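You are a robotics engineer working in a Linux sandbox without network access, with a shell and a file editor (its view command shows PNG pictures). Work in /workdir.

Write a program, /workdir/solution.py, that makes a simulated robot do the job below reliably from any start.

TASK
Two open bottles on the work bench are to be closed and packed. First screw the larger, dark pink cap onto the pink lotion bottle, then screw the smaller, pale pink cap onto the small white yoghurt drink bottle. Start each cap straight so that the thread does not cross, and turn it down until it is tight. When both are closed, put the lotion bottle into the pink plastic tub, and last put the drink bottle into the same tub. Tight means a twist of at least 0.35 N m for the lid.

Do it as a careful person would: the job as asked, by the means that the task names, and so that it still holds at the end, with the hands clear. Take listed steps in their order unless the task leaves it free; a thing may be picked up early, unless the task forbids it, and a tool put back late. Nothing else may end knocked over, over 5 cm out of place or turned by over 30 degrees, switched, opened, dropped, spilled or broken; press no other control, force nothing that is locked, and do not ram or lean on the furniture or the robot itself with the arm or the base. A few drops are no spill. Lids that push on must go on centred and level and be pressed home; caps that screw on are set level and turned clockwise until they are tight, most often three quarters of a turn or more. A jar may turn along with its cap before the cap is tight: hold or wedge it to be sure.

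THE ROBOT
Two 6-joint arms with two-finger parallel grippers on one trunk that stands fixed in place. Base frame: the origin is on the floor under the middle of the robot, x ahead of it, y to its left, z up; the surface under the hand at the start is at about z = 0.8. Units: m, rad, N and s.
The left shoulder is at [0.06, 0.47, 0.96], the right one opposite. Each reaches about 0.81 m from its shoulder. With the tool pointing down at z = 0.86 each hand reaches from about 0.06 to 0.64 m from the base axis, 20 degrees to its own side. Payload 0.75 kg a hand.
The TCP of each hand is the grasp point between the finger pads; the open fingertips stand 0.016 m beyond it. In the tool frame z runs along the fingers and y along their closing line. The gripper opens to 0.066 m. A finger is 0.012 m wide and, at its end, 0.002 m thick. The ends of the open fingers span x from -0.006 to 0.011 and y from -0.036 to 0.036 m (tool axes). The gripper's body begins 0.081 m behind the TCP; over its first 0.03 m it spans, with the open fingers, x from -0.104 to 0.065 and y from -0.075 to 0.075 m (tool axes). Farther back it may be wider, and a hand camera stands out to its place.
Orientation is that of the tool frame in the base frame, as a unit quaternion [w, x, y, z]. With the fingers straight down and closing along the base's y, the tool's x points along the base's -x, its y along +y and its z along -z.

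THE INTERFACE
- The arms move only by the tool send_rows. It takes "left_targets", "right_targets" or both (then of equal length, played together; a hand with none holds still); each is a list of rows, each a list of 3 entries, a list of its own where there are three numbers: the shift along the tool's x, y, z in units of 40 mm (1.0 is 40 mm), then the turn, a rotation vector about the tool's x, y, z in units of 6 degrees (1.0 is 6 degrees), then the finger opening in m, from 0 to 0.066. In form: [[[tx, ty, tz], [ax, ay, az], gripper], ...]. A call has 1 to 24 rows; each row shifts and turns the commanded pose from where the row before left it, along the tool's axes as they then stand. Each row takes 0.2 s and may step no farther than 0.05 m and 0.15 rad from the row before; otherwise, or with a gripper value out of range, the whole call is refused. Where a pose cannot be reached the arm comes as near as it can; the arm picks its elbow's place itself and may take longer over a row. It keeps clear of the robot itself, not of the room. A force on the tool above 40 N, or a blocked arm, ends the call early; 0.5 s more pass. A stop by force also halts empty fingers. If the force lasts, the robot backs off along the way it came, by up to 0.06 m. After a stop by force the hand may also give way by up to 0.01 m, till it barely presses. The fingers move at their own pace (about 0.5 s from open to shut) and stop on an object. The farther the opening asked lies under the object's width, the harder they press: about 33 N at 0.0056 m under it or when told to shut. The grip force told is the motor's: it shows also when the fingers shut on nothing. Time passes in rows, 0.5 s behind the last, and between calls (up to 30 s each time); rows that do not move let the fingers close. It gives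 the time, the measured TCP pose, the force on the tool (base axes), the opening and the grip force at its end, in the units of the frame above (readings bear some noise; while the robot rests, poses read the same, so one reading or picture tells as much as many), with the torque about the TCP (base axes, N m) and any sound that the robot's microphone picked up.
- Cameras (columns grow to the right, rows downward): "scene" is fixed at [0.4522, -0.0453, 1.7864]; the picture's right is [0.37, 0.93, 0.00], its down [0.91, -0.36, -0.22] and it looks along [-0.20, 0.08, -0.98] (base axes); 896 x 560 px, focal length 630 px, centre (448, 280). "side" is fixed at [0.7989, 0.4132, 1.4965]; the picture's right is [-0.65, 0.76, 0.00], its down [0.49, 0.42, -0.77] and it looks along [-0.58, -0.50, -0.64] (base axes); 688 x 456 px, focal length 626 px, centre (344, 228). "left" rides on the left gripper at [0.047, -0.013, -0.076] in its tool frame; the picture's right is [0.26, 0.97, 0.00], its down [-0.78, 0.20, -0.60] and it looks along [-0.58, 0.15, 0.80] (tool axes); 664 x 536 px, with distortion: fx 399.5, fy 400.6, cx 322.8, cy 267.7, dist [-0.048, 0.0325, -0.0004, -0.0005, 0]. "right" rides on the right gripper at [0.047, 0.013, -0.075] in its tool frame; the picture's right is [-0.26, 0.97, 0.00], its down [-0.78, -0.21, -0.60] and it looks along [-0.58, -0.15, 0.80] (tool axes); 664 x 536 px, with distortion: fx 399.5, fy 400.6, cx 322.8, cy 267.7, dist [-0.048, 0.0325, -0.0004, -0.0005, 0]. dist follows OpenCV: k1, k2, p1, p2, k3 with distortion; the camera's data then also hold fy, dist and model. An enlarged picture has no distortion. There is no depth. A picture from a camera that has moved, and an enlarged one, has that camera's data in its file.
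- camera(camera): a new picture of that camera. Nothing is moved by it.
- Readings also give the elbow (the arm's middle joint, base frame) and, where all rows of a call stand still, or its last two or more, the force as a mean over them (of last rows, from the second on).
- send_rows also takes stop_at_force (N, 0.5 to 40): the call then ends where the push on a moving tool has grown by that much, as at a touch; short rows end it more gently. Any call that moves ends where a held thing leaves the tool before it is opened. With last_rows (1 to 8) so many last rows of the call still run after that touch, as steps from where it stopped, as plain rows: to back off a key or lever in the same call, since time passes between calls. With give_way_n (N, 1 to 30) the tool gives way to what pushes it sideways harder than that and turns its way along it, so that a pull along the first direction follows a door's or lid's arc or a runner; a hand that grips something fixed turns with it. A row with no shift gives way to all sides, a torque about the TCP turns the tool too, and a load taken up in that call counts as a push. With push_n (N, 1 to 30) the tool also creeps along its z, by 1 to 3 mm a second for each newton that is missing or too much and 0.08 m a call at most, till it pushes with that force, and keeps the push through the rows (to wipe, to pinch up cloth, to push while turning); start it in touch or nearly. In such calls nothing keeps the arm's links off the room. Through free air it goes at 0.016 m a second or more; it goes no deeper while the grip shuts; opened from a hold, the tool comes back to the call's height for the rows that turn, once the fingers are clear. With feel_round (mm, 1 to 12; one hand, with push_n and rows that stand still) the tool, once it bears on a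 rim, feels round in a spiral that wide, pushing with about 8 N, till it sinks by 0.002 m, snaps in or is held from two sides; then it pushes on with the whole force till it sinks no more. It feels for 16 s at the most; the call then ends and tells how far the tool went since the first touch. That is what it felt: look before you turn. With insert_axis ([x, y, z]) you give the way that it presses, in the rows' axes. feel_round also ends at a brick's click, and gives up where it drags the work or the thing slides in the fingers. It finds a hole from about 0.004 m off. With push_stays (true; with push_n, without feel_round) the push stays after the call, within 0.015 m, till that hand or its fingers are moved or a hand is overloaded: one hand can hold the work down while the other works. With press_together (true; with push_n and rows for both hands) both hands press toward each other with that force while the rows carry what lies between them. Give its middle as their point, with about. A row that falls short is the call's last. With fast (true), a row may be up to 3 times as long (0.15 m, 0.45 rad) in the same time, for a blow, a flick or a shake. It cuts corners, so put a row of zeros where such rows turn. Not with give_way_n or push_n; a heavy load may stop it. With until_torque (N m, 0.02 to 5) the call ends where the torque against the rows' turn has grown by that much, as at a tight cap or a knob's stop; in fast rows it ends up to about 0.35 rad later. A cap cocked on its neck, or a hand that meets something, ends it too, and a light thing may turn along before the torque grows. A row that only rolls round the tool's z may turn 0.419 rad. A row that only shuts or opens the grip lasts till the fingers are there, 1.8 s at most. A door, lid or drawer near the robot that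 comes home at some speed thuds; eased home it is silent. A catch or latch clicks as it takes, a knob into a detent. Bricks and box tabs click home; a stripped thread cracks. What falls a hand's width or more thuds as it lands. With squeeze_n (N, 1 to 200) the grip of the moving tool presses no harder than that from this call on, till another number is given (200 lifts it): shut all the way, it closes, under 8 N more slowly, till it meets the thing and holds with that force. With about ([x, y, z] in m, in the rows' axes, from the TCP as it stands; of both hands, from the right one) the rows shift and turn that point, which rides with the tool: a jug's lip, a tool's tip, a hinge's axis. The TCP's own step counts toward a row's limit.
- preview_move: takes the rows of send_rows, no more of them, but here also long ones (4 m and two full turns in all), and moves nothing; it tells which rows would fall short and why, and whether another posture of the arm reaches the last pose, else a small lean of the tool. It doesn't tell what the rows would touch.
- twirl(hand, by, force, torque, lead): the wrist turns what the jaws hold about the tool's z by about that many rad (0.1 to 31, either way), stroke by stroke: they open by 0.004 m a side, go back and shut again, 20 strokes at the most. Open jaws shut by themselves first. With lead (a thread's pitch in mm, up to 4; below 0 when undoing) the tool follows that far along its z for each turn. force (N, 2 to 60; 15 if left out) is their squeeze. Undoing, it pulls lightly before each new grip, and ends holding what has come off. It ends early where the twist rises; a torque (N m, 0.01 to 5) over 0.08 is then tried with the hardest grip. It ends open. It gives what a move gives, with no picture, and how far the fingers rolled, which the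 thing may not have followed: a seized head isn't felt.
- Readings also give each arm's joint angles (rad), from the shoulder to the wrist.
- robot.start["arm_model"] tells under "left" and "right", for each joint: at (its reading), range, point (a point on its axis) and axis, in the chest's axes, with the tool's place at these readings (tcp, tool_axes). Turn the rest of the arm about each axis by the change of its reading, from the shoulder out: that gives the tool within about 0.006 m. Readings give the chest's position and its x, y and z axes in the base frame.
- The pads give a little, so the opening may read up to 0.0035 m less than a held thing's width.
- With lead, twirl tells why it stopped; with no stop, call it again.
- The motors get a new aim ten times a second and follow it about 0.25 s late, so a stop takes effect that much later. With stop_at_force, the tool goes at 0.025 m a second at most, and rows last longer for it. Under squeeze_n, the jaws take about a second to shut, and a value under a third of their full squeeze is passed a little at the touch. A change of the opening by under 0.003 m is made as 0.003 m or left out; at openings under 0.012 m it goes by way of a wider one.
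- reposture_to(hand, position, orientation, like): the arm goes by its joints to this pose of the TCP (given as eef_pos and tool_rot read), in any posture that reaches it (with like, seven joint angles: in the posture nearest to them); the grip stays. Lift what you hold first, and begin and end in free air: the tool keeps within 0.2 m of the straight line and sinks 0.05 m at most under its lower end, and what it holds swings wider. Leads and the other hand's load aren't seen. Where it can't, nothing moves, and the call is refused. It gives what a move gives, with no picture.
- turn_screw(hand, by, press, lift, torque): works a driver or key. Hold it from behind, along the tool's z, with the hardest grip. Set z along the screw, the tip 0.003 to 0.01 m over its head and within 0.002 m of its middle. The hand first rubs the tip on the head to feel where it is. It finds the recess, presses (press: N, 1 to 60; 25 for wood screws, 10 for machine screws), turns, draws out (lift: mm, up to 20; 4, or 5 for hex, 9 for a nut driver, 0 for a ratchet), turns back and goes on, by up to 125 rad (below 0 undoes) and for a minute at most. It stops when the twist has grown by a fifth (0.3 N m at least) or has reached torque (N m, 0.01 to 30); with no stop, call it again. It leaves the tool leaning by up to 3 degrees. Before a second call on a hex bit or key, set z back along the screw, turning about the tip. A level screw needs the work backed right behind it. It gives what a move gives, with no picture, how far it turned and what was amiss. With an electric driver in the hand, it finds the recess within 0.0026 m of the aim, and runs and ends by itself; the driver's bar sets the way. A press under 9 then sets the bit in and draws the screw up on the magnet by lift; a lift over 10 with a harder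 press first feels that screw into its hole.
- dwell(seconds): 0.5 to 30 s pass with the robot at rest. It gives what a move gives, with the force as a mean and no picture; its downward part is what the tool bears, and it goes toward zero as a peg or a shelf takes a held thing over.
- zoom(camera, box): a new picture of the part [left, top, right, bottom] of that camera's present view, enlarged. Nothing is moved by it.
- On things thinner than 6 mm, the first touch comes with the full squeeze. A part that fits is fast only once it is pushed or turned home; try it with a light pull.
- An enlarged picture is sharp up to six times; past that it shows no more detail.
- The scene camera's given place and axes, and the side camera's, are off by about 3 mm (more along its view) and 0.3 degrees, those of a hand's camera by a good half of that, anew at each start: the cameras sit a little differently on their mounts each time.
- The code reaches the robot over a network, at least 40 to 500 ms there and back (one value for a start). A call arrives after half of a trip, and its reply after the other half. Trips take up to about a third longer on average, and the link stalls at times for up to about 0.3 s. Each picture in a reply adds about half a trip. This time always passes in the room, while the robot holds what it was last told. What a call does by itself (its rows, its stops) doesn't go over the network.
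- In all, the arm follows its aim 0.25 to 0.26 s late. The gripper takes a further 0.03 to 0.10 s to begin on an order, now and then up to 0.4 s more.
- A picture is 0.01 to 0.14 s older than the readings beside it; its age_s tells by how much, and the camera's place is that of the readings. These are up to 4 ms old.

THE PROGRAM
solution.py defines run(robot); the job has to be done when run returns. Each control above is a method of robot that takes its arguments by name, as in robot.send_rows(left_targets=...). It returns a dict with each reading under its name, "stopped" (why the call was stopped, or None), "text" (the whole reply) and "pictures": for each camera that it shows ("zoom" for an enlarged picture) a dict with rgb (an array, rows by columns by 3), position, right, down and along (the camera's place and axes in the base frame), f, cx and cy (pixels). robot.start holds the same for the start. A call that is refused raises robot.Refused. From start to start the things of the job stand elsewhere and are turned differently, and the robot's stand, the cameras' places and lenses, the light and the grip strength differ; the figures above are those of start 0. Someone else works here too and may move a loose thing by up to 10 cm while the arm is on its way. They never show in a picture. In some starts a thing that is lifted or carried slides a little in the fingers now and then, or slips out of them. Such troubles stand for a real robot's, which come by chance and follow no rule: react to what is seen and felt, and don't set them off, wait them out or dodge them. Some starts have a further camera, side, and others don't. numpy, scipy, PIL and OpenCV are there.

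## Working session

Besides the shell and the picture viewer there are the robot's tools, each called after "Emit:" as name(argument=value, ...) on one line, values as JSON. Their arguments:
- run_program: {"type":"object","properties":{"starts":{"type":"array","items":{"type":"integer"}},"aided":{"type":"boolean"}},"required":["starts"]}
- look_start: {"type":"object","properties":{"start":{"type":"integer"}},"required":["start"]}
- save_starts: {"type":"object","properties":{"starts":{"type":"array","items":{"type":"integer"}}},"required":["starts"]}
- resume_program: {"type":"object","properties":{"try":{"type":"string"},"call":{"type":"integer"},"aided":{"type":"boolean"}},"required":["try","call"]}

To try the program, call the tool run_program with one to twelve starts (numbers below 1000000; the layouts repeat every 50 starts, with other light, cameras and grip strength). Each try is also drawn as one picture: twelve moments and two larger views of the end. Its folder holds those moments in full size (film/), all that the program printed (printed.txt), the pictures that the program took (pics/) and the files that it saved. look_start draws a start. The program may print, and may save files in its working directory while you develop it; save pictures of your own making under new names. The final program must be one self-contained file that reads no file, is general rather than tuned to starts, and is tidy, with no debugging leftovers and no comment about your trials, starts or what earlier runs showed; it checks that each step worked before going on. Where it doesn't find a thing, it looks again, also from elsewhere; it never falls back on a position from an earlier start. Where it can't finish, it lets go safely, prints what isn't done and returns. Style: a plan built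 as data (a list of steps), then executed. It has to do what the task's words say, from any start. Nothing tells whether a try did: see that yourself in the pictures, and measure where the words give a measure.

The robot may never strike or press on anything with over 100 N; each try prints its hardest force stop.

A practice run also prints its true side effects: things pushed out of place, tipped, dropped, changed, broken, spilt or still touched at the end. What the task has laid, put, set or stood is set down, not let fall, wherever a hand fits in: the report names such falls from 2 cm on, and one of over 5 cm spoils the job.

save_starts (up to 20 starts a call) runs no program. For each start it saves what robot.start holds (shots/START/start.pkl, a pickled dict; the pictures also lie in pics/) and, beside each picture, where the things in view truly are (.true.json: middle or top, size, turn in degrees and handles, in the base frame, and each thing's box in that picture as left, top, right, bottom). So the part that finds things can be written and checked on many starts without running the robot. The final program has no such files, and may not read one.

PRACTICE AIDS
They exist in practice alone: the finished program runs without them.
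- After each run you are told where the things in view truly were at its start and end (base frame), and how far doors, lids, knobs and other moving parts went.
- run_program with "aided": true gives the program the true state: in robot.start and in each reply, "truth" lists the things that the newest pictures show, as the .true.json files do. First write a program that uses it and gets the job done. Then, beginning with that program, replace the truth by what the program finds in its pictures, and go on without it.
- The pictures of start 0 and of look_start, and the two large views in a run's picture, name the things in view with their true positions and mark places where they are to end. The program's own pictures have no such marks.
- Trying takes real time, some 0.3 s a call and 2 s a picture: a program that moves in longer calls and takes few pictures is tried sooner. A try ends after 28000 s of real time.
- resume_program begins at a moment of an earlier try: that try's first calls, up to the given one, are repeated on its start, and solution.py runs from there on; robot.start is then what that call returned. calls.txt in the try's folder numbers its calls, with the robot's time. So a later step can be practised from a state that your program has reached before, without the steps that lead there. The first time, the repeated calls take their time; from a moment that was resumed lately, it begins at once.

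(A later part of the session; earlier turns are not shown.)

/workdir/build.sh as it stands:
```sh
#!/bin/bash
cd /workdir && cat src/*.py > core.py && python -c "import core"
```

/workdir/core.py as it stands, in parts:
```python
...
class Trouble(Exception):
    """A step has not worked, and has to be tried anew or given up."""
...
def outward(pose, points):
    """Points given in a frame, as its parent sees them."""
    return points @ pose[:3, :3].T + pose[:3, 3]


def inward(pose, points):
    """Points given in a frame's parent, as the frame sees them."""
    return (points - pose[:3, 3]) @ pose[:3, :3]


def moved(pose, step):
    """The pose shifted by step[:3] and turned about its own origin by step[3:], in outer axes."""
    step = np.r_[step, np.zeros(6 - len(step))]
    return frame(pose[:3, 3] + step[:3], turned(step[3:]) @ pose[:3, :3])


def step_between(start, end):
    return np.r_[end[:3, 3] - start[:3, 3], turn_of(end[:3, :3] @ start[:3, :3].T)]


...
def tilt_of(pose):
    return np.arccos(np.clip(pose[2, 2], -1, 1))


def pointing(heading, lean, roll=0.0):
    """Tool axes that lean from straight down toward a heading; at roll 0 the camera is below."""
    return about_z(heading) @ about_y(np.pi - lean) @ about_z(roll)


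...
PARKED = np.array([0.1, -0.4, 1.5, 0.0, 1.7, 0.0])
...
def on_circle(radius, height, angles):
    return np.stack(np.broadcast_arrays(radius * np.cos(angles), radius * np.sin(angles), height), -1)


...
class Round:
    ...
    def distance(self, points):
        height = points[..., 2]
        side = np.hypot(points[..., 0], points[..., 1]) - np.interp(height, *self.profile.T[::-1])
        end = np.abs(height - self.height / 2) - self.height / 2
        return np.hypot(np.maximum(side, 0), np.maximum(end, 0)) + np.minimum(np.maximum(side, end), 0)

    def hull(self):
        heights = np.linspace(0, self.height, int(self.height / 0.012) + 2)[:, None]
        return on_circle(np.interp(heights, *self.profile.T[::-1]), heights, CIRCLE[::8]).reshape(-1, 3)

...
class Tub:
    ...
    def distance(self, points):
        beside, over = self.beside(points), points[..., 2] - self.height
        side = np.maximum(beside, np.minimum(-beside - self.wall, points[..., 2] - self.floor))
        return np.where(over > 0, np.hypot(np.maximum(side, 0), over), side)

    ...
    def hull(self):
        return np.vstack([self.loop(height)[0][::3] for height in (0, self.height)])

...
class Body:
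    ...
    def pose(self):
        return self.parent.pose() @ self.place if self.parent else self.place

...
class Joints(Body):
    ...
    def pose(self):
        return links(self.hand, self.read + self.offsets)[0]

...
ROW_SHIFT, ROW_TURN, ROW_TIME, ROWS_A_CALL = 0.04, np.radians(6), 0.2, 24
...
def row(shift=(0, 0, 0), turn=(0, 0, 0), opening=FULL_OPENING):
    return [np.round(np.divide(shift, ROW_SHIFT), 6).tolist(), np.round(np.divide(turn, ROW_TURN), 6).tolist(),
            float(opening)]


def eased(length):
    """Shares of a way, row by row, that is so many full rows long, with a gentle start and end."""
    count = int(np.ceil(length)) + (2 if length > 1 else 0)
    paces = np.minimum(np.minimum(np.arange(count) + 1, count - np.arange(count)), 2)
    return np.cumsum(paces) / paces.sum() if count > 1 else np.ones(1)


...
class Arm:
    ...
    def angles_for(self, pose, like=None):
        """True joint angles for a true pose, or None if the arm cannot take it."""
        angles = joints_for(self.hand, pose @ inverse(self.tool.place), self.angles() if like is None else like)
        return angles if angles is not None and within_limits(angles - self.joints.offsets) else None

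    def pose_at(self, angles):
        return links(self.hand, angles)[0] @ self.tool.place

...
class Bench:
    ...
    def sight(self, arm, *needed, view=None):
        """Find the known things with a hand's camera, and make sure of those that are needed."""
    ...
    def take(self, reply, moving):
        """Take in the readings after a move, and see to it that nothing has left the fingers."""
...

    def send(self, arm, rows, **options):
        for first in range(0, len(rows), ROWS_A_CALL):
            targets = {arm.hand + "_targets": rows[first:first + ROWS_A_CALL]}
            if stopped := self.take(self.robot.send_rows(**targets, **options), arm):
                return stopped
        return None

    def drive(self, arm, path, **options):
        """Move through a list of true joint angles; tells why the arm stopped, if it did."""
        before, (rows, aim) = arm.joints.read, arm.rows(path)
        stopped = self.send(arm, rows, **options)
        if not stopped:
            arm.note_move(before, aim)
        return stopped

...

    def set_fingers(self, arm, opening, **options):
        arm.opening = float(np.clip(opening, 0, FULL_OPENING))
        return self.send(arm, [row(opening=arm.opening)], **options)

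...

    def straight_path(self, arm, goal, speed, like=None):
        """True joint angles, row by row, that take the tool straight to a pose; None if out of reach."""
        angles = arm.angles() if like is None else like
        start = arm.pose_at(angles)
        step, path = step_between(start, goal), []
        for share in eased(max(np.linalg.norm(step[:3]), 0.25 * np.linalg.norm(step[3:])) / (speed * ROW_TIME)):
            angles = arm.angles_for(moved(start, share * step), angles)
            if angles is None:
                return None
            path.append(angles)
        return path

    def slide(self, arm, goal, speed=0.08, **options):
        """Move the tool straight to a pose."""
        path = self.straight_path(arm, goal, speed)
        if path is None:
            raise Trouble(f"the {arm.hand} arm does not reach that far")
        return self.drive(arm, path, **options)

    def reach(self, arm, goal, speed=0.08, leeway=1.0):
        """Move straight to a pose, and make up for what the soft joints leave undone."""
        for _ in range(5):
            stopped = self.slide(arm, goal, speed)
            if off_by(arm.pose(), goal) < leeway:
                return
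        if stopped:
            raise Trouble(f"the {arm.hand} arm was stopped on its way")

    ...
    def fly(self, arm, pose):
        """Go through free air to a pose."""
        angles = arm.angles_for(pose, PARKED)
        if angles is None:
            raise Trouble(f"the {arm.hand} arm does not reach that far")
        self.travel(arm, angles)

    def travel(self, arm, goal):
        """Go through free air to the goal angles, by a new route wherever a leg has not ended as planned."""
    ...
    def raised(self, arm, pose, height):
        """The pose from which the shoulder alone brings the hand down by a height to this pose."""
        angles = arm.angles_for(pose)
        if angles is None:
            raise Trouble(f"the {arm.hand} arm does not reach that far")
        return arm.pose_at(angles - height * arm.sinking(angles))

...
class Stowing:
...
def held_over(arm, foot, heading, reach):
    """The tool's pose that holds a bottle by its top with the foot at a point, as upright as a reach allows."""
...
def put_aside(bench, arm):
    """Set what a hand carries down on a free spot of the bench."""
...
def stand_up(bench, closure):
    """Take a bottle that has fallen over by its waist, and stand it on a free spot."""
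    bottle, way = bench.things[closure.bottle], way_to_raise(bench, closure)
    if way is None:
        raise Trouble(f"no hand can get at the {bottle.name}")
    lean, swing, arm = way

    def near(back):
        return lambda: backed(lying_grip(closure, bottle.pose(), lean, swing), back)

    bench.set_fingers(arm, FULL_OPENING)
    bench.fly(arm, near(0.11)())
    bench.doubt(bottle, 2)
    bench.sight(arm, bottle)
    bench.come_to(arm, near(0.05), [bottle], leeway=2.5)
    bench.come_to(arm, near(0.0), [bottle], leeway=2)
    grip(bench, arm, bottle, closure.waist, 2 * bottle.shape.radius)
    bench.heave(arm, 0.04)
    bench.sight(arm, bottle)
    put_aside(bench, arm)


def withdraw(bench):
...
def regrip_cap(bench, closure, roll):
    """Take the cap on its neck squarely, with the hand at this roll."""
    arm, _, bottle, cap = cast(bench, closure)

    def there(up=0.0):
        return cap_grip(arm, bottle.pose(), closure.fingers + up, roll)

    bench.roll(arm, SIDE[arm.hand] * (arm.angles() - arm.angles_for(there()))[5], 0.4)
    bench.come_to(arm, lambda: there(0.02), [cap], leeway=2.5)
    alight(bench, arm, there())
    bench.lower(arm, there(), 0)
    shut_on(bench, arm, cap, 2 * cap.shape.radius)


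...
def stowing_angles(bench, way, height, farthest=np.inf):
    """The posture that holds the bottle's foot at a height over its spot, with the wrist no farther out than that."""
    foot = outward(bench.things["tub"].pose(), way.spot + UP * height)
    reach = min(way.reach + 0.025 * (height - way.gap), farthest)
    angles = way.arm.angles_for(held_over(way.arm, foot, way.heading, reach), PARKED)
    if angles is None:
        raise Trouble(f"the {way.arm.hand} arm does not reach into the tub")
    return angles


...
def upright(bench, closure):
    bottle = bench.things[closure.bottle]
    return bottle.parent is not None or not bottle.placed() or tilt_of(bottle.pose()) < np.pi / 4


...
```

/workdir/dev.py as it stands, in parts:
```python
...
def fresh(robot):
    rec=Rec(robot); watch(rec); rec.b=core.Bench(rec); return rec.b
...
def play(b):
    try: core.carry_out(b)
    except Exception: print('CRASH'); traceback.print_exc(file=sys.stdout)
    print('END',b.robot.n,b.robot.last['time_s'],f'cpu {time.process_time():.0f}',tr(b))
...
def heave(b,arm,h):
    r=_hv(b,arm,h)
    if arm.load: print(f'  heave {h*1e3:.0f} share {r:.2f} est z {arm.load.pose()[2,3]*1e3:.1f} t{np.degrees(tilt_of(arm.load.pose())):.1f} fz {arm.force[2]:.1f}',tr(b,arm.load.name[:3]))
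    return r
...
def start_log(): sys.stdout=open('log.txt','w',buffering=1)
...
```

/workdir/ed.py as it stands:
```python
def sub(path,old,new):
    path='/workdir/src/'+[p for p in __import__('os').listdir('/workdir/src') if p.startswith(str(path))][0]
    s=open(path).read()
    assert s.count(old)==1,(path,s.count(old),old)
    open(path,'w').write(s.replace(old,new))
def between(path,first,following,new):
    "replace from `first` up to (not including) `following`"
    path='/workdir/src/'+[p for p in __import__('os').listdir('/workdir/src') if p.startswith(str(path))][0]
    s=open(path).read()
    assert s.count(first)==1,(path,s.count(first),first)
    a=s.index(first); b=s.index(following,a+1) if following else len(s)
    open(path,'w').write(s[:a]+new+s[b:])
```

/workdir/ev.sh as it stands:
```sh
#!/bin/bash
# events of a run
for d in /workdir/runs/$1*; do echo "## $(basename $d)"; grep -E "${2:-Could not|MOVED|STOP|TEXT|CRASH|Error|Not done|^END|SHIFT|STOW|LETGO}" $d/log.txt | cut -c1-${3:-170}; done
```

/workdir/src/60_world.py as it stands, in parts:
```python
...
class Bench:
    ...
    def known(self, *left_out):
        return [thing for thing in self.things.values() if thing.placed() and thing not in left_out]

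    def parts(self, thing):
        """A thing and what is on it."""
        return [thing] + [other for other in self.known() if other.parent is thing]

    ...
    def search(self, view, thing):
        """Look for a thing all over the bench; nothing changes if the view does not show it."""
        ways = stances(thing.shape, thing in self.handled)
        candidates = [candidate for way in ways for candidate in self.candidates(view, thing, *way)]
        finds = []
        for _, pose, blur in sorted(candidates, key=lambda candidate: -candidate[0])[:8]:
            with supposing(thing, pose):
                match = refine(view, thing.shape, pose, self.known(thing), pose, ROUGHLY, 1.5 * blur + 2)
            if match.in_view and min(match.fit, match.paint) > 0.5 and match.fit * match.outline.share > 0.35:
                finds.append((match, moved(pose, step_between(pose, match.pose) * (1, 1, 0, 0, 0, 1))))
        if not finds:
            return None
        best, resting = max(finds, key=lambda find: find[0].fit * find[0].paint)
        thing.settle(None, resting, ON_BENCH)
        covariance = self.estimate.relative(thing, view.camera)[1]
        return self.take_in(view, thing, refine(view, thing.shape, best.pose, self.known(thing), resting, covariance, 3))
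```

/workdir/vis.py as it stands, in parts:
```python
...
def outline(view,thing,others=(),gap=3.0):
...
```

```bash
cd /workdir; cat a.txt; grep -v "drove" runs/058_start34/log.txt | cut -c1-210 | head -150
```

```text
12  miss  | lot 0.71/1.00/1.00 tilt 0 d 2 19s | dri 0.79/0.98/1.00 tilt 0 d 1 13s
15  miss  | lot 0.73/1.00/1.00 tilt 0 d 0 19s | dri 0.75/1.00/1.00 tilt 0 d 0 14s
19  miss  | lot 0.76/1.00/1.00 tilt 0 d 1 19s | dri 0.90/0.92/1.00 tilt 0 d 1 14s FALSE side 0.54/0.96/0.74 good True [0.71 0.4  0.82] tilt 90
27  miss  | lot 0.78/1.00/1.00 tilt 0 d 1 19s | dri 0.81/0.96/1.00 tilt 0 d 1 15s
30  miss large cap | lot 0.76/1.00/0.58 tilt 0 d 1 19s | dri 0.72/1.00/1.00 tilt 0 d 1 15s
33  miss  | lot 0.82/0.97/1.00 tilt 0 d 1 14s | dri - tilt 0 d 0 10s
35  WRONG large cap side 0.97/1.00/1.00 [  8. -18.] miss small cap | lot 0.73/1.00/1.00 tilt 0 d 1 21s | dri 0.93/1.00/1.00 tilt 0 d 2 14s
36  miss  | lot 0.70/1.00/1.00 tilt 0 d 2 24s | dri 0.81/0.94/1.00 tilt 0 d 1 18s
39  miss  | lot 0.74/1.00/1.00 tilt 0 d 3 20s | dri 0.80/0.98/1.00 tilt 0 d 0 15s
42  miss  | lot 0.93/1.00/1.00 tilt 0 d 1 16s | dri 0.90/1.00/1.00 tilt 0 d 1 12s
46  miss  | lot 0.84/1.00/1.00 tilt 0 d 2 20s | dri 0.89/0.97/1.00 tilt 0 d 2 14s
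2  miss  | lot 0.80/1.00/1.00 tilt 0 d 1 14s | dri 0.81/0.86/0.56 tilt 0 d 1 10s FALSE scene 0.51/0.67/0.75 good True [ 0.72 -0.13  0.82] tilt 90 FALSE side 0.51/1.00/1.00 good True [0.74 0.47 0.82] tilt 90
6  miss  | lot 0.95/0.98/0.42 tilt 0 d 1 19s | dri 0.96/0.98/1.00 tilt 0 d 2 16s
=== find the things call 332 t 516.5
  335_scene tub:0.90/0.92/1.00 sma:1.00/1.00/1.00 dri:0.63/0.96/0.56 
  335_scene search lotion bottle 0.93/1.00/0.82 [246.  40. 825.] true 293,13,798 y59 t90
=== stand the fallen lotion bottle up call 337 t 539.7
  340_right sma:0.83/1.00/1.00 lar:0.98/1.00/0.72 dri:0.82/1.00/0.74 lot:0.83/1.00/0.50 tub:0.94/1.00/0.20 
  343_right lar:0.97/1.00/0.73 dri:0.74/1.00/0.57 lot:0.83/1.00/0.52 
  345_right lar:1.00/1.00/0.63 lot:0.79/1.00/0.53 dri:0.64/1.00/0.21 
  heave 40 share 0.74 est z 855.1 t90.0 fz -5.9 lot 296,18,827 y60 t90
  349_right lar:0.98/1.00/0.66 lot:0.79/1.00/0.43 dri:0.62/1.00/0.32 
  route 349 from [249.  45. 855.] [1.05 0.72 1.15 0.13 1.22 1.55] free 30: [242.  33. 908.] f39 [348.  58. 920.] f54 [350.  60. 840.] f40 [ 1.07  0.61  1.89  0.01 -0.81 -0.  ]
Could not stand the fallen lotion bottle up: it found no way there; nothing moved.
=== take the hands away call 350 t 562.4
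  route 353 from [242.  35. 910.] [1.05 0.61 1.16 0.13 1.31 1.55] free 70: [ 272. -449. 1173.] f47 [ 0.1 -0.4  1.5  0.   1.7  0. ]
=== find the things call 355 t 572.7
  route 356 from [ 269. -450. 1178.] [ 0.1  -0.4   1.48 -0.01  1.72  0.01] free 337: [ 272. -449. 1174.] f333 [ 0.1 -0.4  1.5  0.   1.7  0. ]
  358_scene tub:0.89/0.91/1.00 sma:1.00/1.00/1.00 dri:0.68/0.96/0.56 
  route 359 from [ 267. -451. 1175.] [ 0.1  -0.4   1.5  -0.    1.72 -0.01] free 333: [ 272. -449. 1174.] f333 [ 0.1 -0.4  1.5  0.   1.7  0. ]
  route 360 from [ 266. -451. 1173.] [ 0.09 -0.4   1.5  -0.    1.72 -0.01] free 331: [ 430. -220.  840.] f40 [ 0.59  0.37  2.5  -0.   -1.19  0.01]
  362_right lar:0.78/0.75/0.66 lot:0.82/1.00/0.44 sma:1.00/1.00/0.28 tub:1.00/1.00/0.19 
  364_right lar:0.78/0.76/0.65 lot:0.83/1.00/0.44 sma:1.00/1.00/0.32 tub:1.00/1.00/0.16 
  heave -15 share 1.17 est z 801.3 t0.4 fz 4.3 lot 431,-215,801 y39 t1
  heave -3 share 0.33 est z 800.3 t0.5 fz 10.6 lot 430,-215,800 y39 t1
  heave -3 share 0.01 est z 800.2 t0.5 fz 7.8 lot 431,-215,800 y39 t1
  heave -3 share 0.07 est z 800.0 t0.5 fz 9.6 lot 431,-215,800 y39 t0
  LETGO est [ 431. -219.  800.] t1 true lot 431,-215,800 y39 t0
  374_right lar:0.79/1.00/0.76 sma:0.88/1.00/0.75 lot:0.86/1.00/0.35 tub:1.00/1.00/0.25 
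=== put the lotion bottle into the tub call 376 t 604.7
  STOW right [35. -8.  4.] head 16 lean 38 gap 3 reach 0.591
  378_right lar:0.96/1.00/1.00 tub:0.83/0.98/0.91 lot:0.86/0.94/0.72 dri:0.81/1.00/0.28 
  381_right lar:0.95/1.00/1.00 sma:0.94/0.89/1.00 tub:0.82/0.99/0.62 lot:0.99/0.99/0.15 
  383_right lar:0.92/1.00/1.00 sma:0.91/0.73/0.76 tub:0.79/0.89/0.59 dri:0.54/0.94/0.22 lot:0.97/0.94/0.19 
  386_right lar:0.86/1.00/1.00 tub:0.86/0.96/0.40 lot:0.97/1.00/0.30 sma:0.72/1.00/0.20 dri:0.54/1.00/0.25 
  heave 22 share 0.79 est z 817.6 t2.2 fz -9.2 lot 433,-210,817 y39 t2
  390_right lar:0.71/1.00/0.63 sma:0.88/0.97/0.61 tub:0.69/0.94/0.45 lot:0.99/0.99/0.28 dri:0.70/0.97/0.13 
  route 390 from [ 435. -212.  818.] [ 0.6   0.03  2.13 -0.03  0.28  0.03] free 17: [ 435. -212.  990.] f28 [ 0.62 -0.11  1.68 -0.04  0.91  0.03]
  route 391 from [ 437. -215.  988.] [ 0.61 -0.12  1.69 -0.04  0.89  0.03] free 109: [ 562.  -77. 1020.] f59 [ 513. -139. 1156.] f75 [602. -42. 991.] f50 [ 0.81  0.71  0.56 -0.46  1.11  0.56]
  395_right lar:0.71/1.00/0.63 lot:0.95/1.00/0.28 
  396_scene sma:0.99/1.00/1.00 dri:0.76/0.99/0.54 tub:0.70/0.90/0.49 lar:0.92/1.00/0.39 lot:0.73/1.00/0.39 
  397_side sma:0.79/1.00/0.73 tub:0.60/1.00/0.92 lot:0.74/1.00/0.79 dri:0.80/1.00/0.78 lar:0.84/1.00/0.66 
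  399_right lar:0.68/1.00/0.63 lot:0.98/1.00/0.27 
  401_right lar:0.72/1.00/0.64 lot:0.87/0.86/0.29 
  403_right tub:0.79/1.00/0.13 
  LETGO est [600. -40. 811.] t1 true lot 601,-38,810 y21 t1
  [406] MOVED tub 591,-72,798 y-92 t0 -> tub 588,-69,799 y-95 t0
  412_scene tub:0.69/0.95/1.00 lar:0.83/1.00/0.81 sma:1.00/1.00/1.00 dri:0.86/0.99/0.56 lot:0.92/0.75/0.47 
  413_side tub:0.66/1.00/1.00 sma:0.82/1.00/1.00 dri:0.85/1.00/0.77 lar:1.00/1.00/0.30 
=== put the drink bottle into the tub call 413 t 671.5
  STOW right [-28.  -8.   4.] head -3 lean 34 gap 0 reach 0.578
  415_right sma:1.00/1.00/1.00 dri:0.76/0.93/0.74 tub:0.93/1.00/0.66 lar:0.00/0.00/0.09 
  418_right sma:0.93/1.00/1.00 tub:0.75/0.98/0.71 dri:0.82/0.80/0.16 
  420_right sma:0.86/1.00/1.00 tub:0.78/0.96/0.63 dri:0.76/0.82/0.22 
  422_right sma:0.84/1.00/1.00 tub:0.81/0.97/0.62 dri:0.64/0.78/0.40 
  heave 22 share 0.60 est z 813.3 t1.4 fz -9.1 dri 406,-107,813 y133 t2
  heave 9 share 1.19 est z 823.8 t2.6 fz -7.2 dri 407,-106,823 y133 t3
  427_right sma:0.79/1.00/0.70 tub:0.72/0.98/0.50 dri:0.81/0.66/0.40 
  [430] TEXT heard: thud, thud
Could not put the drink bottle into the tub: the drink bottle has slipped out of the right hand.
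=== take the hands away call 431 t 704.1
=== find the things call 438 t 720.4
  441_scene tub:0.76/0.96/1.00 lar:0.92/1.00/1.00 lot:0.93/0.69/0.44 
  441_scene search drink bottle 0.71/0.87/0.84 [ 434. -108.  823.] true 392,-135,799 y126 t90
=== stand the fallen drink bottle up call 443 t 738.6
  447_right sma:0.72/1.00/0.76 dri:0.76/0.91/0.48 
  450_right sma:0.74/1.00/0.75 dri:0.79/0.94/0.49 
  453_right sma:0.71/1.00/0.72 dri:0.84/0.82/0.50 
  heave 40 share 0.87 est z 862.8 t94.4 fz -6.8 dri 398,-128,831 y125 t94
  457_right sma:0.94/1.00/0.73 dri:0.88/0.90/0.41 
  route 457 from [ 440. -101.  863.] [ 0.85  0.41  1.69 -0.19  0.87 -2.8 ] free 35: [ 435. -112.  907.] f42 [451. -99. 874.] f44 [ 450. -100.  840.] f40 [ 0.76  0.5   2.16 -0.   -0.97 -0.  ]
Could not stand the fallen drink bottle up: it found no way there; nothing moved.
=== take the hands away call 458 t 767.8
  route 461 from [ 435. -111.  907.] [ 0.85  0.31  1.69 -0.19  0.96 -2.8 ] free 78: [ 277. -448. 1175.] f60 [ 0.1 -0.4  1.5  0.   1.7  0. ]
=== find the things call 463 t 782.1
  route 464 from [ 276. -450. 1176.] [ 0.09 -0.4   1.49  0.01  1.71 -0.01] free 338: [ 278. -448. 1174.] f336 [ 0.1 -0.4  1.5  0.   1.7  0. ]
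  466_scene tub:0.76/0.96/1.00 lar:0.93/1.00/1.00 lot:0.93/0.69/0.44 
  route 467 from [ 277. -449. 1173.] [ 0.09 -0.4   1.5   0.01  1.7  -0.  ] free 335: [ 278. -448. 1174.] f336 [ 0.1 -0.4  1.5  0.   1.7  0. ]
  route 468 from [ 278. -448. 1175.] [ 0.11 -0.4   1.5  -0.01  1.7   0.01] free 337: [ 430. -220.  840.] f40 [ 0.6   0.38  2.51  0.   -1.19 -0.  ]
  470_right sma:0.68/1.00/0.72 dri:0.83/0.95/0.40 tub:0.93/1.00/0.18 
  472_right sma:0.70/1.00/0.72 dri:0.84/0.94/0.40 tub:0.96/1.00/0.15 
  heave -17 share 1.13 est z 801.4 t0.4 fz 7.0 dri 431,-215,801 y-59 t1
  heave -3 share 0.46 est z 800.0 t0.3 fz 8.6 dri 431,-215,800 y-59 t1
  heave -3 share 0.03 est z 799.9 t0.3 fz 4.4 dri 431,-215,800 y-59 t0
  heave -3 share 0.04 est z 799.8 t0.6 fz 13.6 dri 431,-215,800 y-59 t0
  LETGO est [ 431. -218.  800.] t1 true dri 431,-215,800 y-59 t0
  482_right sma:0.73/1.00/0.75 dri:0.75/0.95/0.46 tub:1.00/1.00/0.25 
=== put the drink bottle into the tub call 484 t 814.8
  STOW right [-28.  -8.   4.] head -3 lean 34 gap 0 reach 0.578
  486_right sma:0.99/1.00/1.00 tub:0.83/1.00/0.82 dri:0.89/0.92/0.72 
  489_right sma:0.90/1.00/1.00 tub:0.83/0.98/0.67 dri:0.86/0.80/0.17 
  492_right sma:0.90/1.00/1.00 tub:0.80/0.96/0.51 dri:0.93/0.83/0.27 
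  494_right sma:0.82/1.00/1.00 tub:0.87/0.98/0.42 dri:0.84/0.80/0.38 
  496_right sma:0.83/1.00/1.00 tub:0.90/0.97/0.43 dri:0.85/0.74/0.39 
  heave 22 share 0.74 est z 816.4 t2.0 fz -5.5 dri 434,-212,816 y-59 t2
  500_right sma:0.69/1.00/0.74 tub:0.67/0.98/0.46 dri:0.83/0.73/0.39 
  route 500 from [ 435. -213.  817.] [ 0.6   0.06  2.1   0.01  0.34 -0.02] free 16: [ 435. -213.  989.] f27 [ 0.6  -0.07  1.64 -0.01  0.97  0.01]
  route 501 from [ 433. -214.  987.] [ 0.6  -0.09  1.66 -0.01  0.95  0.  ] free 187: [ 565. -132. 1026.] f56 [ 534. -173. 1115.] f81 [ 594. -101.  991.] f52 [ 0.82  0.62  0.75 -0.67  1.22  0.92]
  505_right sma:0.74/1.00/0.74 dri:0.72/0.94/0.38 
  506_scene lar:0.71/1.00/1.00 tub:0.67/0.93/0.65 lot:0.96/0.74/0.45 dri:0.86/1.00/0.37 sma:0.88/1.00/0.33 
  507_side tub:0.63/0.99/1.00 dri:0.69/1.00/0.76 lar:1.00/1.00/0.30 
  509_right sma:0.73/1.00/0.74 dri:0.83/0.98/0.36 tub:1.00/1.00/0.19 
  511_right sma:0.59/0.99/0.75 lar:0.88/1.00/0.64 dri:0.87/0.77/0.38 
  513_right tub:0.86/1.00/0.13 
  LETGO est [ 592. -103.  804.] t0 true dri 593,-99,804 y-96 t0
  522_scene tub:0.69/0.96/1.00 lar:0.68/1.00/1.00 sma:0.90/1.00/1.00 dri:0.90/0.70/0.54 lot:0.95/0.74/0.46 
  523_side tub:0.66/0.99/1.00 sma:0.76/0.95/0.86 lar:1.00/1.00/0.31 
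Both bottles are closed and in the tub.
END 523 878.5 cpu 50 lot 600,-35,804 y15 t0 | dri 593,-99,804 y-96 t0 | lar 600,-35,904 y171 t0 | sma 593,-99,901 y-107 t0 | tub 588,-69,800 y-95 t0
```

```bash
cd /workdir; python3 - <<'E'
from ed import *
sub(90,'''    bench.heave(arm, 0.04)
    bench.sight(arm, bottle)
    put_aside(bench, arm)
''','''    bench.heave(arm, 0.04)
    bench.sight(arm, bottle)
    bench.travel(arm, PARKED)
    put_aside(bench, arm)
''')
sub(60,'''            if match.in_view and min(match.fit, match.paint) > 0.5 and match.fit * match.outline.share > 0.35:
''','''            least = 0.5 if standing(pose) else 0.62
            if match.in_view and min(match.fit, match.paint) > least and match.fit * match.outline.share > 0.35:
''')
sub(10,'''def pointing(heading''','''def standing(pose):
    return tilt_of(pose) < np.pi / 4


def pointing(heading''')
sub(90,"or tilt_of(bottle.pose()) < np.pi / 4","or standing(bottle.pose())")
E
./build.sh; cat >> dev.py <<'E'
def mislead(moves):
    "before the first attempt of these steps, believe that a thing stands elsewhere"
    at=core.attempt
    def attempt(b,text,action,*a):
        for key in list(moves):
            if text.startswith(key):
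                name,d=moves.pop(key); t=b.things[name]; rng=np.random.default_rng(len(moves))
                for _ in range(200):
                    p=moved(t.pose(),on_circle(d,0,rng.uniform(0,7)))
                    if 0.26<p[0,3]<0.62 and all(o.shape.distance(inward(o.pose(),outward(p,t.shape.hull()))).min()>0.015 for o in b.known(*b.parts(t))): break
                print('  MISLEAD',name,(t.pose()[:2,3]*1e3).round(),'->',(p[:2,3]*1e3).round()); t.place=p
        return at(b,text,action,*a)
    core.attempt=attempt
E
cat > solution.py <<'E'
import sys; sys.path.insert(0,'/workdir')
from dev import *
def run(robot):
    start_log(); b=fresh(robot)
    k=1.0 if int(os.getcwd().split('start')[-1])%2==0 else 0.3
    mislead({'take the large':('large cap',0.06*k),'hold the lotion':('lotion bottle',0.08*k),'take the small':('small cap',0.1*k),'hold the drink':('drink bottle',0.05*k),'put the lotion':('tub',0.07*k),'put the drink':('drink bottle',0.09*k)})
    play(b)
E
```

```text
(no output)
```

Emit:
run_program(starts=[36,37], aided=true)

```text
start 36: the program ran to its end; ended at 1013 s after 558 calls; force stops 0; side effects: none; picture: runs/059_start36/film.png
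truly, at the start (base frame, m): lotion bottle middle [0.333, 0.033, 0.858], turned 94.0 degrees; yoghurt drink middle [0.322, -0.068, 0.851], turned 84.0 degrees; pink strainer tub top [0.546, -0.091, 0.804], turned -165.0 degrees; lid middle [0.3, 0.13, 0.81], turned -90.0 degrees; lid middle [0.3, -0.25, 0.805], turned -90.0 degrees; pink strainer tub middle [0.546, -0.091, 0.876], turned -165.0 degrees; stiff noodle dough bar middle [0.5, 0.26, 0.821], turned -86.0 degrees
truly, at the end (base frame, m): lotion bottle middle [0.575, -0.084, 0.862], turned 38.0 degrees; yoghurt drink middle [0.516, -0.098, 0.855], turned 56.0 degrees; pink strainer tub top [0.546, -0.091, 0.804], turned -165.0 degrees; takeaway cup middle [0.53, -0.54, 0.848], turned -90.0 degrees
truly, parts that move: noodle press crank turns from 0 (shut) to 360 (open) degrees: 0 at the start, 0 to 0 on the way, 0 at the end; cup sealer power switch turns from -10 (shut) to 10 (open) degrees: -10 at the start, -10 to -10 on the way, -10 at the end; cake press lever turns from 0 (shut) to 44 (open) degrees: -0 at the start, -0 to -0 on the way, -0 at the end; cup sealer lever turns from 0 (shut) to 44 (open) degrees: -0 at the start, -0 to -0 on the way, -0 at the end; noodle press roller turns from 0 (shut) to 360 (open) degrees: -0 at the start, -0 to -0 on the way, -0 at the end; tea spoon drawer slides from 0 (shut) to 328 (open) mm: 0 at the start, 0 to 0 on the way, 0 at the end; kitchen scale tare button slides from 0 (shut) to 2 (open) mm: -0 at the start, -0 to -0 on the way, -0 at the end; sesame mill crank turns from 0 (shut) to 360 (open) degrees: -0 at the start, -0 to -0 on the way, -0 at the end

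start 37: the program ran to its end; ended at 613 s after 462 calls; force stops 0; side effects: none; picture: runs/059_start37/film.png
truly, at the start (base frame, m): lotion bottle middle [0.454, 0.133, 0.858], turned -179.0 degrees; yoghurt drink middle [0.429, -0.034, 0.851], turned 48.0 degrees; pink strainer tub top [0.533, -0.015, 0.804], turned 89.0 degrees; lid middle [0.3, 0.18, 0.81], turned -90.0 degrees; lid middle [0.3, -0.2, 0.805], turned -90.0 degrees; pink strainer tub middle [0.533, -0.015, 0.876], turned 89.0 degrees; stiff noodle dough bar middle [0.5, 0.31, 0.821], turned -86.0 degrees; stiff noodle dough bar middle [0.555, 0.31, 0.821], turned -91.0 degrees; pastry board middle [0.57, 0.305, 0.806], turned -90.0 degrees
truly, at the end (base frame, m): lotion bottle middle [0.541, 0.012, 0.862], turned -162.0 degrees; yoghurt drink middle [0.537, -0.05, 0.855], turned -9.0 degrees; pink strainer tub top [0.53, -0.015, 0.804], turned 89.0 degrees; takeaway cup middle [0.53, -0.49, 0.848], turned -90.0 degrees; stiff noodle dough bar middle [0.5, 0.31, 0.821], turned -86.0 degrees
truly, parts that move: cake press lever turns from 0 (shut) to 44 (open) degrees: -0 at the start, -0 to -0 on the way, -0 at the end; noodle press crank turns from 0 (shut) to 360 (open) degrees: 0 at the start, 0 to 0 on the way, 0 at the end; noodle press roller turns from 0 (shut) to 360 (open) degrees: -0 at the start, -0 to -0 on the way, -0 at the end; cup sealer power switch turns from -10 (shut) to 10 (open) degrees: -10 at the start, -10 to -10 on the way, -10 at the end; sesame mill drawer slides from 0 (shut) to 74 (open) mm: 0 at the start, 0 to 0 on the way, 0 at the end; cup sealer lever turns from 0 (shut) to 44 (open) degrees: -0 at the start, -0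 to -0 on the way, -0 at the end; sesame mill crank turns from 0 (shut) to 360 (open) degrees: -0 at the start, -0 to -0 on the way, -0 at the end; tea spoon drawer slides from 0 (shut) to 328 (open) mm: 0 at the start, 0 to 0 on the way, 0 at the end
```

```bash
cd /workdir; ./ev.sh 059 "Could not|MOVED|STOP|TEXT|CRASH|Error|Not done|^END|SHIFT|STOW|LETGO|MISLEAD|===|search"
```

```text
## 059_start36
=== find the things call 0 t 0.0
  005_scene search tub 1.00/0.98/1.00 [547. -92. 800.] true 546,-91,800 y-165 t0
  005_scene search lotion bottle 0.80/1.00/1.00 [331.  34. 800.] true 333,33,800 y94 t0
  005_scene search drink bottle 0.62/0.92/1.00 [321. -68. 800.] true 322,-68,800 y84 t0
  005_scene search large cap 0.71/1.00/1.00 [298. 131. 800.] true 300,130,800 y-90 t0
  005_scene search small cap 0.91/1.00/1.00 [ 297. -250.  800.] true 300,-250,800 y-90 t0
  MISLEAD large cap [297. 131.] -> [345.  94.]
=== take the large cap call 7 t 26.3
  SHIFT drink bottle right lean 15 from [319. -67.] to [ 310. -180.] call 7
  LETGO est [ 311. -179.  800.] t1 true dri 312,-177,800 y84 t0
  SHIFT lotion bottle left lean 15 from [334.  32.] to [290.  40.] call 39
  LETGO est [291.  40. 801.] t0 true lot 288,42,800 y95 t0
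Could not take the large cap: the large cap is not where it was.
=== take the hands away call 79 t 150.9
=== find the things call 86 t 164.0
  089_scene search large cap 0.68/1.00/1.00 [302. 127. 800.] true 300,130,800 y-90 t0
=== take the large cap call 91 t 170.5
  MISLEAD lotion bottle [291.  40.] -> [367.  65.]
=== hold the lotion bottle call 109 t 198.8
Could not hold the lotion bottle: the lotion bottle is not where it was.
=== take the hands away call 113 t 210.5
=== find the things call 117 t 222.5
  120_scene search lotion bottle 0.74/1.00/1.00 [290.  40. 800.] true 289,42,800 y95 t0
=== hold the lotion bottle call 122 t 253.6
=== set the large cap level on the lotion bottle call 145 t 288.2
=== screw the large cap tight call 162 t 312.5
=== let go of the lotion bottle call 224 t 392.7
  LETGO est [291.  37. 800.] t0 true lot 289,40,800 y91 t0
  MISLEAD small cap [ 300. -253.] -> [ 382. -196.]
=== take the small cap call 234 t 416.5
Could not take the small cap: the small cap is not where it was.
=== take the hands away call 237 t 422.3
=== find the things call 243 t 432.8
  246_scene search small cap 0.85/1.00/1.00 [ 300. -253.  800.] true 300,-250,800 y-90 t0
=== take the small cap call 248 t 439.3
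  MISLEAD drink bottle [ 312. -179.] -> [ 299. -131.]
=== hold the drink bottle call 264 t 464.7
  LETGO est [ 291. -218.  800.] t0 true sma 291,-216,801 y-153 t0
Could not hold the drink bottle: there is no room to work on the drink bottle.
=== take the hands away call 281 t 494.3
=== find the things call 287 t 500.8
  290_scene search drink bottle 0.74/0.80/1.00 [ 314. -177.  800.] true 314,-175,800 y83 t0
=== take the small cap call 292 t 522.8
  SHIFT drink bottle right lean 15 from [ 314. -177.] to [ 350. -180.] call 292
  LETGO est [ 349. -178.  800.] t0 true dri 350,-176,800 y84 t0
=== hold the drink bottle call 337 t 601.2
=== set the small cap level on the drink bottle call 360 t 641.0
=== screw the small cap tight call 376 t 665.7
=== let go of the drink bottle call 438 t 745.1
  LETGO est [ 349. -178.  800.] t0 true dri 349,-176,800 y84 t0
  MISLEAD tub [546. -94.] -> [ 483. -124.]
=== put the lotion bottle into the tub call 447 t 767.7
  STOW right [-35.   0.   4.] head 75 lean 15 gap 0 reach 0.565
  [463] STOP stopped in row 7 (right hand): the held thing left the tool; the commanded pose is now the measured one
Could not put the lotion bottle into the tub: the lotion bottle has slipped out of the right hand.
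=== take the hands away call 463 t 799.6
=== find the things call 469 t 810.8
  472_scene search tub 1.00/0.98/1.00 [546. -94. 800.] true 546,-91,800 y-165 t0
  472_scene search lotion bottle 0.69/1.00/0.65 [292.  41. 800.] true 291,42,800 y89 t0
=== put the lotion bottle into the tub call 474 t 845.6
  STOW right [28.  0.  4.] head 14 lean 31 gap 0 reach 0.565
  LETGO est [574. -88. 804.] t0 true lot 574,-84,804 y38 t0
  MISLEAD drink bottle [ 348. -177.] -> [ 326. -264.]
=== put the drink bottle into the tub call 510 t 912.3
  STOW right [-35.   0.   4.] head 17 lean 14 gap 0 reach 0.565
Could not put the drink bottle into the tub: the drink bottle is not where it was.
=== take the hands away call 512 t 917.7
=== find the things call 518 t 927.6
  521_scene search drink bottle 0.78/0.82/0.53 [ 348. -178.  800.] true 349,-175,800 y84 t0
=== put the drink bottle into the tub call 523 t 955.4
  STOW right [-35.   0.   4.] head 17 lean 13 gap 0 reach 0.565
  LETGO est [ 513. -100.  805.] t0 true dri 515,-98,804 y56 t1
END 558 1011.8 cpu 187 lot 575,-84,804 y38 t0 | dri 516,-98,804 y56 t0 | lar 575,-84,904 y167 t0 | sma 516,-98,901 y-80 t0 | tub 546,-91,800 y-165 t0
## 059_start37
=== find the things call 0 t 0.0
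  005_scene search tub 0.99/0.87/1.00 [524. -16. 800.] true 533,-15,800 y89 t0
  005_scene search lotion bottle 0.79/0.98/1.00 [449. 135. 800.] true 454,133,800 y-179 t0
  005_scene search drink bottle 0.90/0.85/1.00 [422. -34. 800.] true 429,-34,800 y48 t0
  005_scene search large cap 0.57/1.00/1.00 [293. 180. 800.] true 300,180,800 y-90 t0
  005_scene search small cap 1.00/1.00/1.00 [ 292. -199.  800.] true 300,-200,800 y-90 t0
  MISLEAD large cap [293. 180.] -> [307. 169.]
=== take the large cap call 7 t 23.1
  MISLEAD lotion bottle [456. 131.] -> [478. 139.]
=== hold the lotion bottle call 24 t 44.4
  LETGO est [312. 200. 799.] t0 true lar 308,199,800 y-87 t0
Could not hold the lotion bottle: there is no room to work on the lotion bottle.
=== take the hands away call 41 t 68.5
=== find the things call 47 t 73.2
  050_scene search lotion bottle 0.74/0.98/1.00 [456. 131. 800.] true 454,133,800 y-179 t0
=== take the large cap call 52 t 78.8
=== hold the lotion bottle call 67 t 97.4
=== set the large cap level on the lotion bottle call 83 t 120.8
=== screw the large cap tight call 99 t 139.7
=== let go of the lotion bottle call 163 t 202.8
  LETGO est [456. 129. 799.] t1 true lot 454,132,800 y177 t0
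  MISLEAD small cap [ 300. -202.] -> [ 325. -185.]
=== take the small cap call 172 t 221.3
  SHIFT drink bottle right lean 15 from [430. -36.] to [390. -80.] call 172
  LETGO est [388. -78. 800.] t0 true dri 388,-78,800 y47 t0
  MISLEAD drink bottle [388. -78.] -> [384. -64.]
=== hold the drink bottle call 221 t 280.2
=== set the small cap level on the drink bottle call 236 t 299.9
=== screw the small cap tight call 254 t 319.4
=== let go of the drink bottle call 323 t 386.2
  LETGO est [388. -77. 800.] t1 true dri 388,-78,800 y44 t1
  MISLEAD tub [533. -17.] -> [514. -26.]
=== put the lotion bottle into the tub call 332 t 407.3
  STOW left [28. -8.  4.] head -8 lean 38 gap 0 reach 0.578
Could not put the lotion bottle into the tub: the tub is not where it should be.
=== take the hands away call 354 t 444.4
=== find the things call 360 t 458.1
  363_scene search tub 0.97/0.90/1.00 [533. -17. 800.] true 533,-15,800 y89 t0
  LETGO est [290. 198. 800.] t0 true lot 287,198,800 y169 t0
=== put the lotion bottle into the tub call 383 t 491.4
  STOW left [28. -8.  4.] head -6 lean 41 gap 0 reach 0.578
  LETGO est [543.   9. 805.] t1 true lot 540,12,804 y-162 t1
  MISLEAD drink bottle [388. -80.] -> [ 381. -106.]
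=== put the drink bottle into the tub call 420 t 553.6
  STOW right [-35.  -8.   4.] head -4 lean 33 gap 1 reach 0.578
  LETGO est [538. -52. 805.] t1 true dri 536,-50,804 y-9 t0
END 462 612.1 cpu 65 lot 541,12,804 y-162 t0 | dri 537,-50,804 y-9 t0 | lar 541,12,904 y160 t0 | sma 537,-50,901 y119 t0 | tub 530,-15,800 y89 t0
```

```bash
cd /workdir; python3 - <<'E'
from ed import *
sub(50,'''    def pose_at(self, angles):''','''    def posture_for(self, pose, like=None):
        """The same for a pose that the arm has to take."""
        angles = self.angles_for(pose, like)
        if angles is None:
            raise Trouble(f"the {self.hand} arm does not reach that far")
        return angles

    def pose_at(self, angles):''')
sub(70,'''        angles = arm.angles_for(pose, PARKED)
        if angles is None:
            raise Trouble(f"the {arm.hand} arm does not reach that far")
        self.travel(arm, angles)
''','''        self.travel(arm, arm.posture_for(pose, PARKED))
''')
sub(70,'''        angles = arm.angles_for(pose)
        if angles is None:
            raise Trouble(f"the {arm.hand} arm does not reach that far")
''','''        angles = arm.posture_for(pose)
''')
between(70,"    def straight_path(","    def reach(",'''    def slide(self, arm, goal, speed=0.08):
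        """Move the tool straight to a pose."""
        start, path = arm.pose(), [arm.angles()]
        step = step_between(start, goal)
        for share in eased(max(np.linalg.norm(step[:3]), 0.25 * np.linalg.norm(step[3:])) / (speed * ROW_TIME)):
            path.append(arm.posture_for(moved(start, share * step), path[-1]))
        return self.drive(arm, path[1:])

''')
sub(90,"arm.angles_for(there()))[5]","arm.posture_for(there()))[5]")
sub(90,'''    angles = way.arm.angles_for(held_over(way.arm, foot, way.heading, reach), PARKED)
    if angles is None:
        raise Trouble(f"the {way.arm.hand} arm does not reach into the tub")
    return angles
''','''    return way.arm.posture_for(held_over(way.arm, foot, way.heading, reach), PARKED)
''')
sub(70,"def send(self, arm, rows, **options):","def send(self, arm, rows):")
sub(70,"self.robot.send_rows(**targets, **options)","self.robot.send_rows(**targets)")
sub(70,"def drive(self, arm, path, **options):","def drive(self, arm, path):")
sub(70,"stopped = self.send(arm, rows, **options)","stopped = self.send(arm, rows)")
sub(70,"def set_fingers(self, arm, opening, **options):","def set_fingers(self, arm, opening):")
sub(70,"[row(opening=arm.opening)], **options)","[row(opening=arm.opening)])")
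E
./build.sh; grep -n "options\|straight_path" core.py; python3 -m pyflakes core.py 2>&1 | head; awk 'length>120{print FILENAME":"FNR": "length": "$0}' src/*.py; python3 - <<'E'
import ast,re,collections
s=open('core.py').read(); t=ast.parse(s)
names=collections.Counter(re.findall(r'[A-Za-z_][A-Za-z_0-9]*',s))
defs=set()
for n in ast.walk(t):
    if isinstance(n,(ast.FunctionDef,ast.ClassDef)): defs.add(n.name)
    if isinstance(n,ast.Name) and isinstance(n.ctx,ast.Store): defs.add(n.id)
    if isinstance(n,ast.Attribute) and isinstance(n.ctx,ast.Store): defs.add(n.attr)
    if isinstance(n,ast.arg): defs.add(n.arg)
print([d for d in defs if names[d]<2])
E
grep -n "\.force\b" core.py
```

```text
python3.13: No module named pyflakes
src/40_vision.py:233: 121:     to_pixels = scale * np.array([[*sideways, 0, 0, 0], [*np.cross(ray, sideways), 0, 0, 0], [0, 0, 0, *ray * size / 2]])
src/60_world.py:142: 121:         return self.take_in(view, thing, refine(view, thing.shape, best.pose, self.known(thing), resting, covariance, 3))
src/70_motion.py:20: 122:         looks = [self.follow_all(view) for view in filter(None, (self.zoom(name, around) for name in sorted(self.fixed)))]
src/70_motion.py:45: 122:         least = np.hypot(np.maximum(points[:, 0] - STAND_FRONT, 0), np.maximum(points[:, 2] - radii - STAND_TOP, 0)).min()
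src/70_motion.py:171: 123:         length = max(np.linalg.norm(sweep * np.repeat((1, 0.3), 3)) / (speed * ROW_TIME), np.abs(end - start).sum() / 0.22)
src/80_plan.py:20: 127: LOTION_CLOSURE = Closure("lotion bottle", "large cap", "left", waist=0.066, start=0.1045, home=0.1, fingers=0.107, spare=0.005)
src/80_plan.py:21: 130: DRINK_CLOSURE = Closure("drink bottle", "small cap", "right", waist=0.063, start=0.0993, home=0.097, fingers=0.0975, spare=0.0015)
src/80_plan.py:132: 127:         bench, arm, [backed(top_grip(bench, closure, pose, heading, lean), *way) for way in ((0, 0), (0, 0.02), (0.05, 0.02))],
src/80_plan.py:150: 122:         return room_at(bench, way[2], [backed(pose, back) for back in (0, 0.03, 0.06)], FULL_OPENING, bench.parts(bottle))
src/80_plan.py:176: 121:                                                         for place in places for up in (0, CARRIED)], 0.05, parts) > ROOM:
src/80_plan.py:250: 125:     return max((top + np.sqrt(margin**2 - np.maximum(side[side < margin], 0) ** 2) - points[side < margin, 2]).max(initial=0)
src/90_steps.py:27: 124:     thing.settle(arm.tool, frame(between - axis * height, turned(np.cross(place[:3, 2], axis)) @ place[:3, :3]), play, play)
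src/90_steps.py:305: 131:         return carrying(arm, bottle.pose() @ frame(UP * height + aside), pointing(bearing(arm.hand, bottle.pose()), 0, FIRST_ROLL))
['__len__', 'wrapped']
841:        self.force = np.array(reply[self.hand + "_force"])
```

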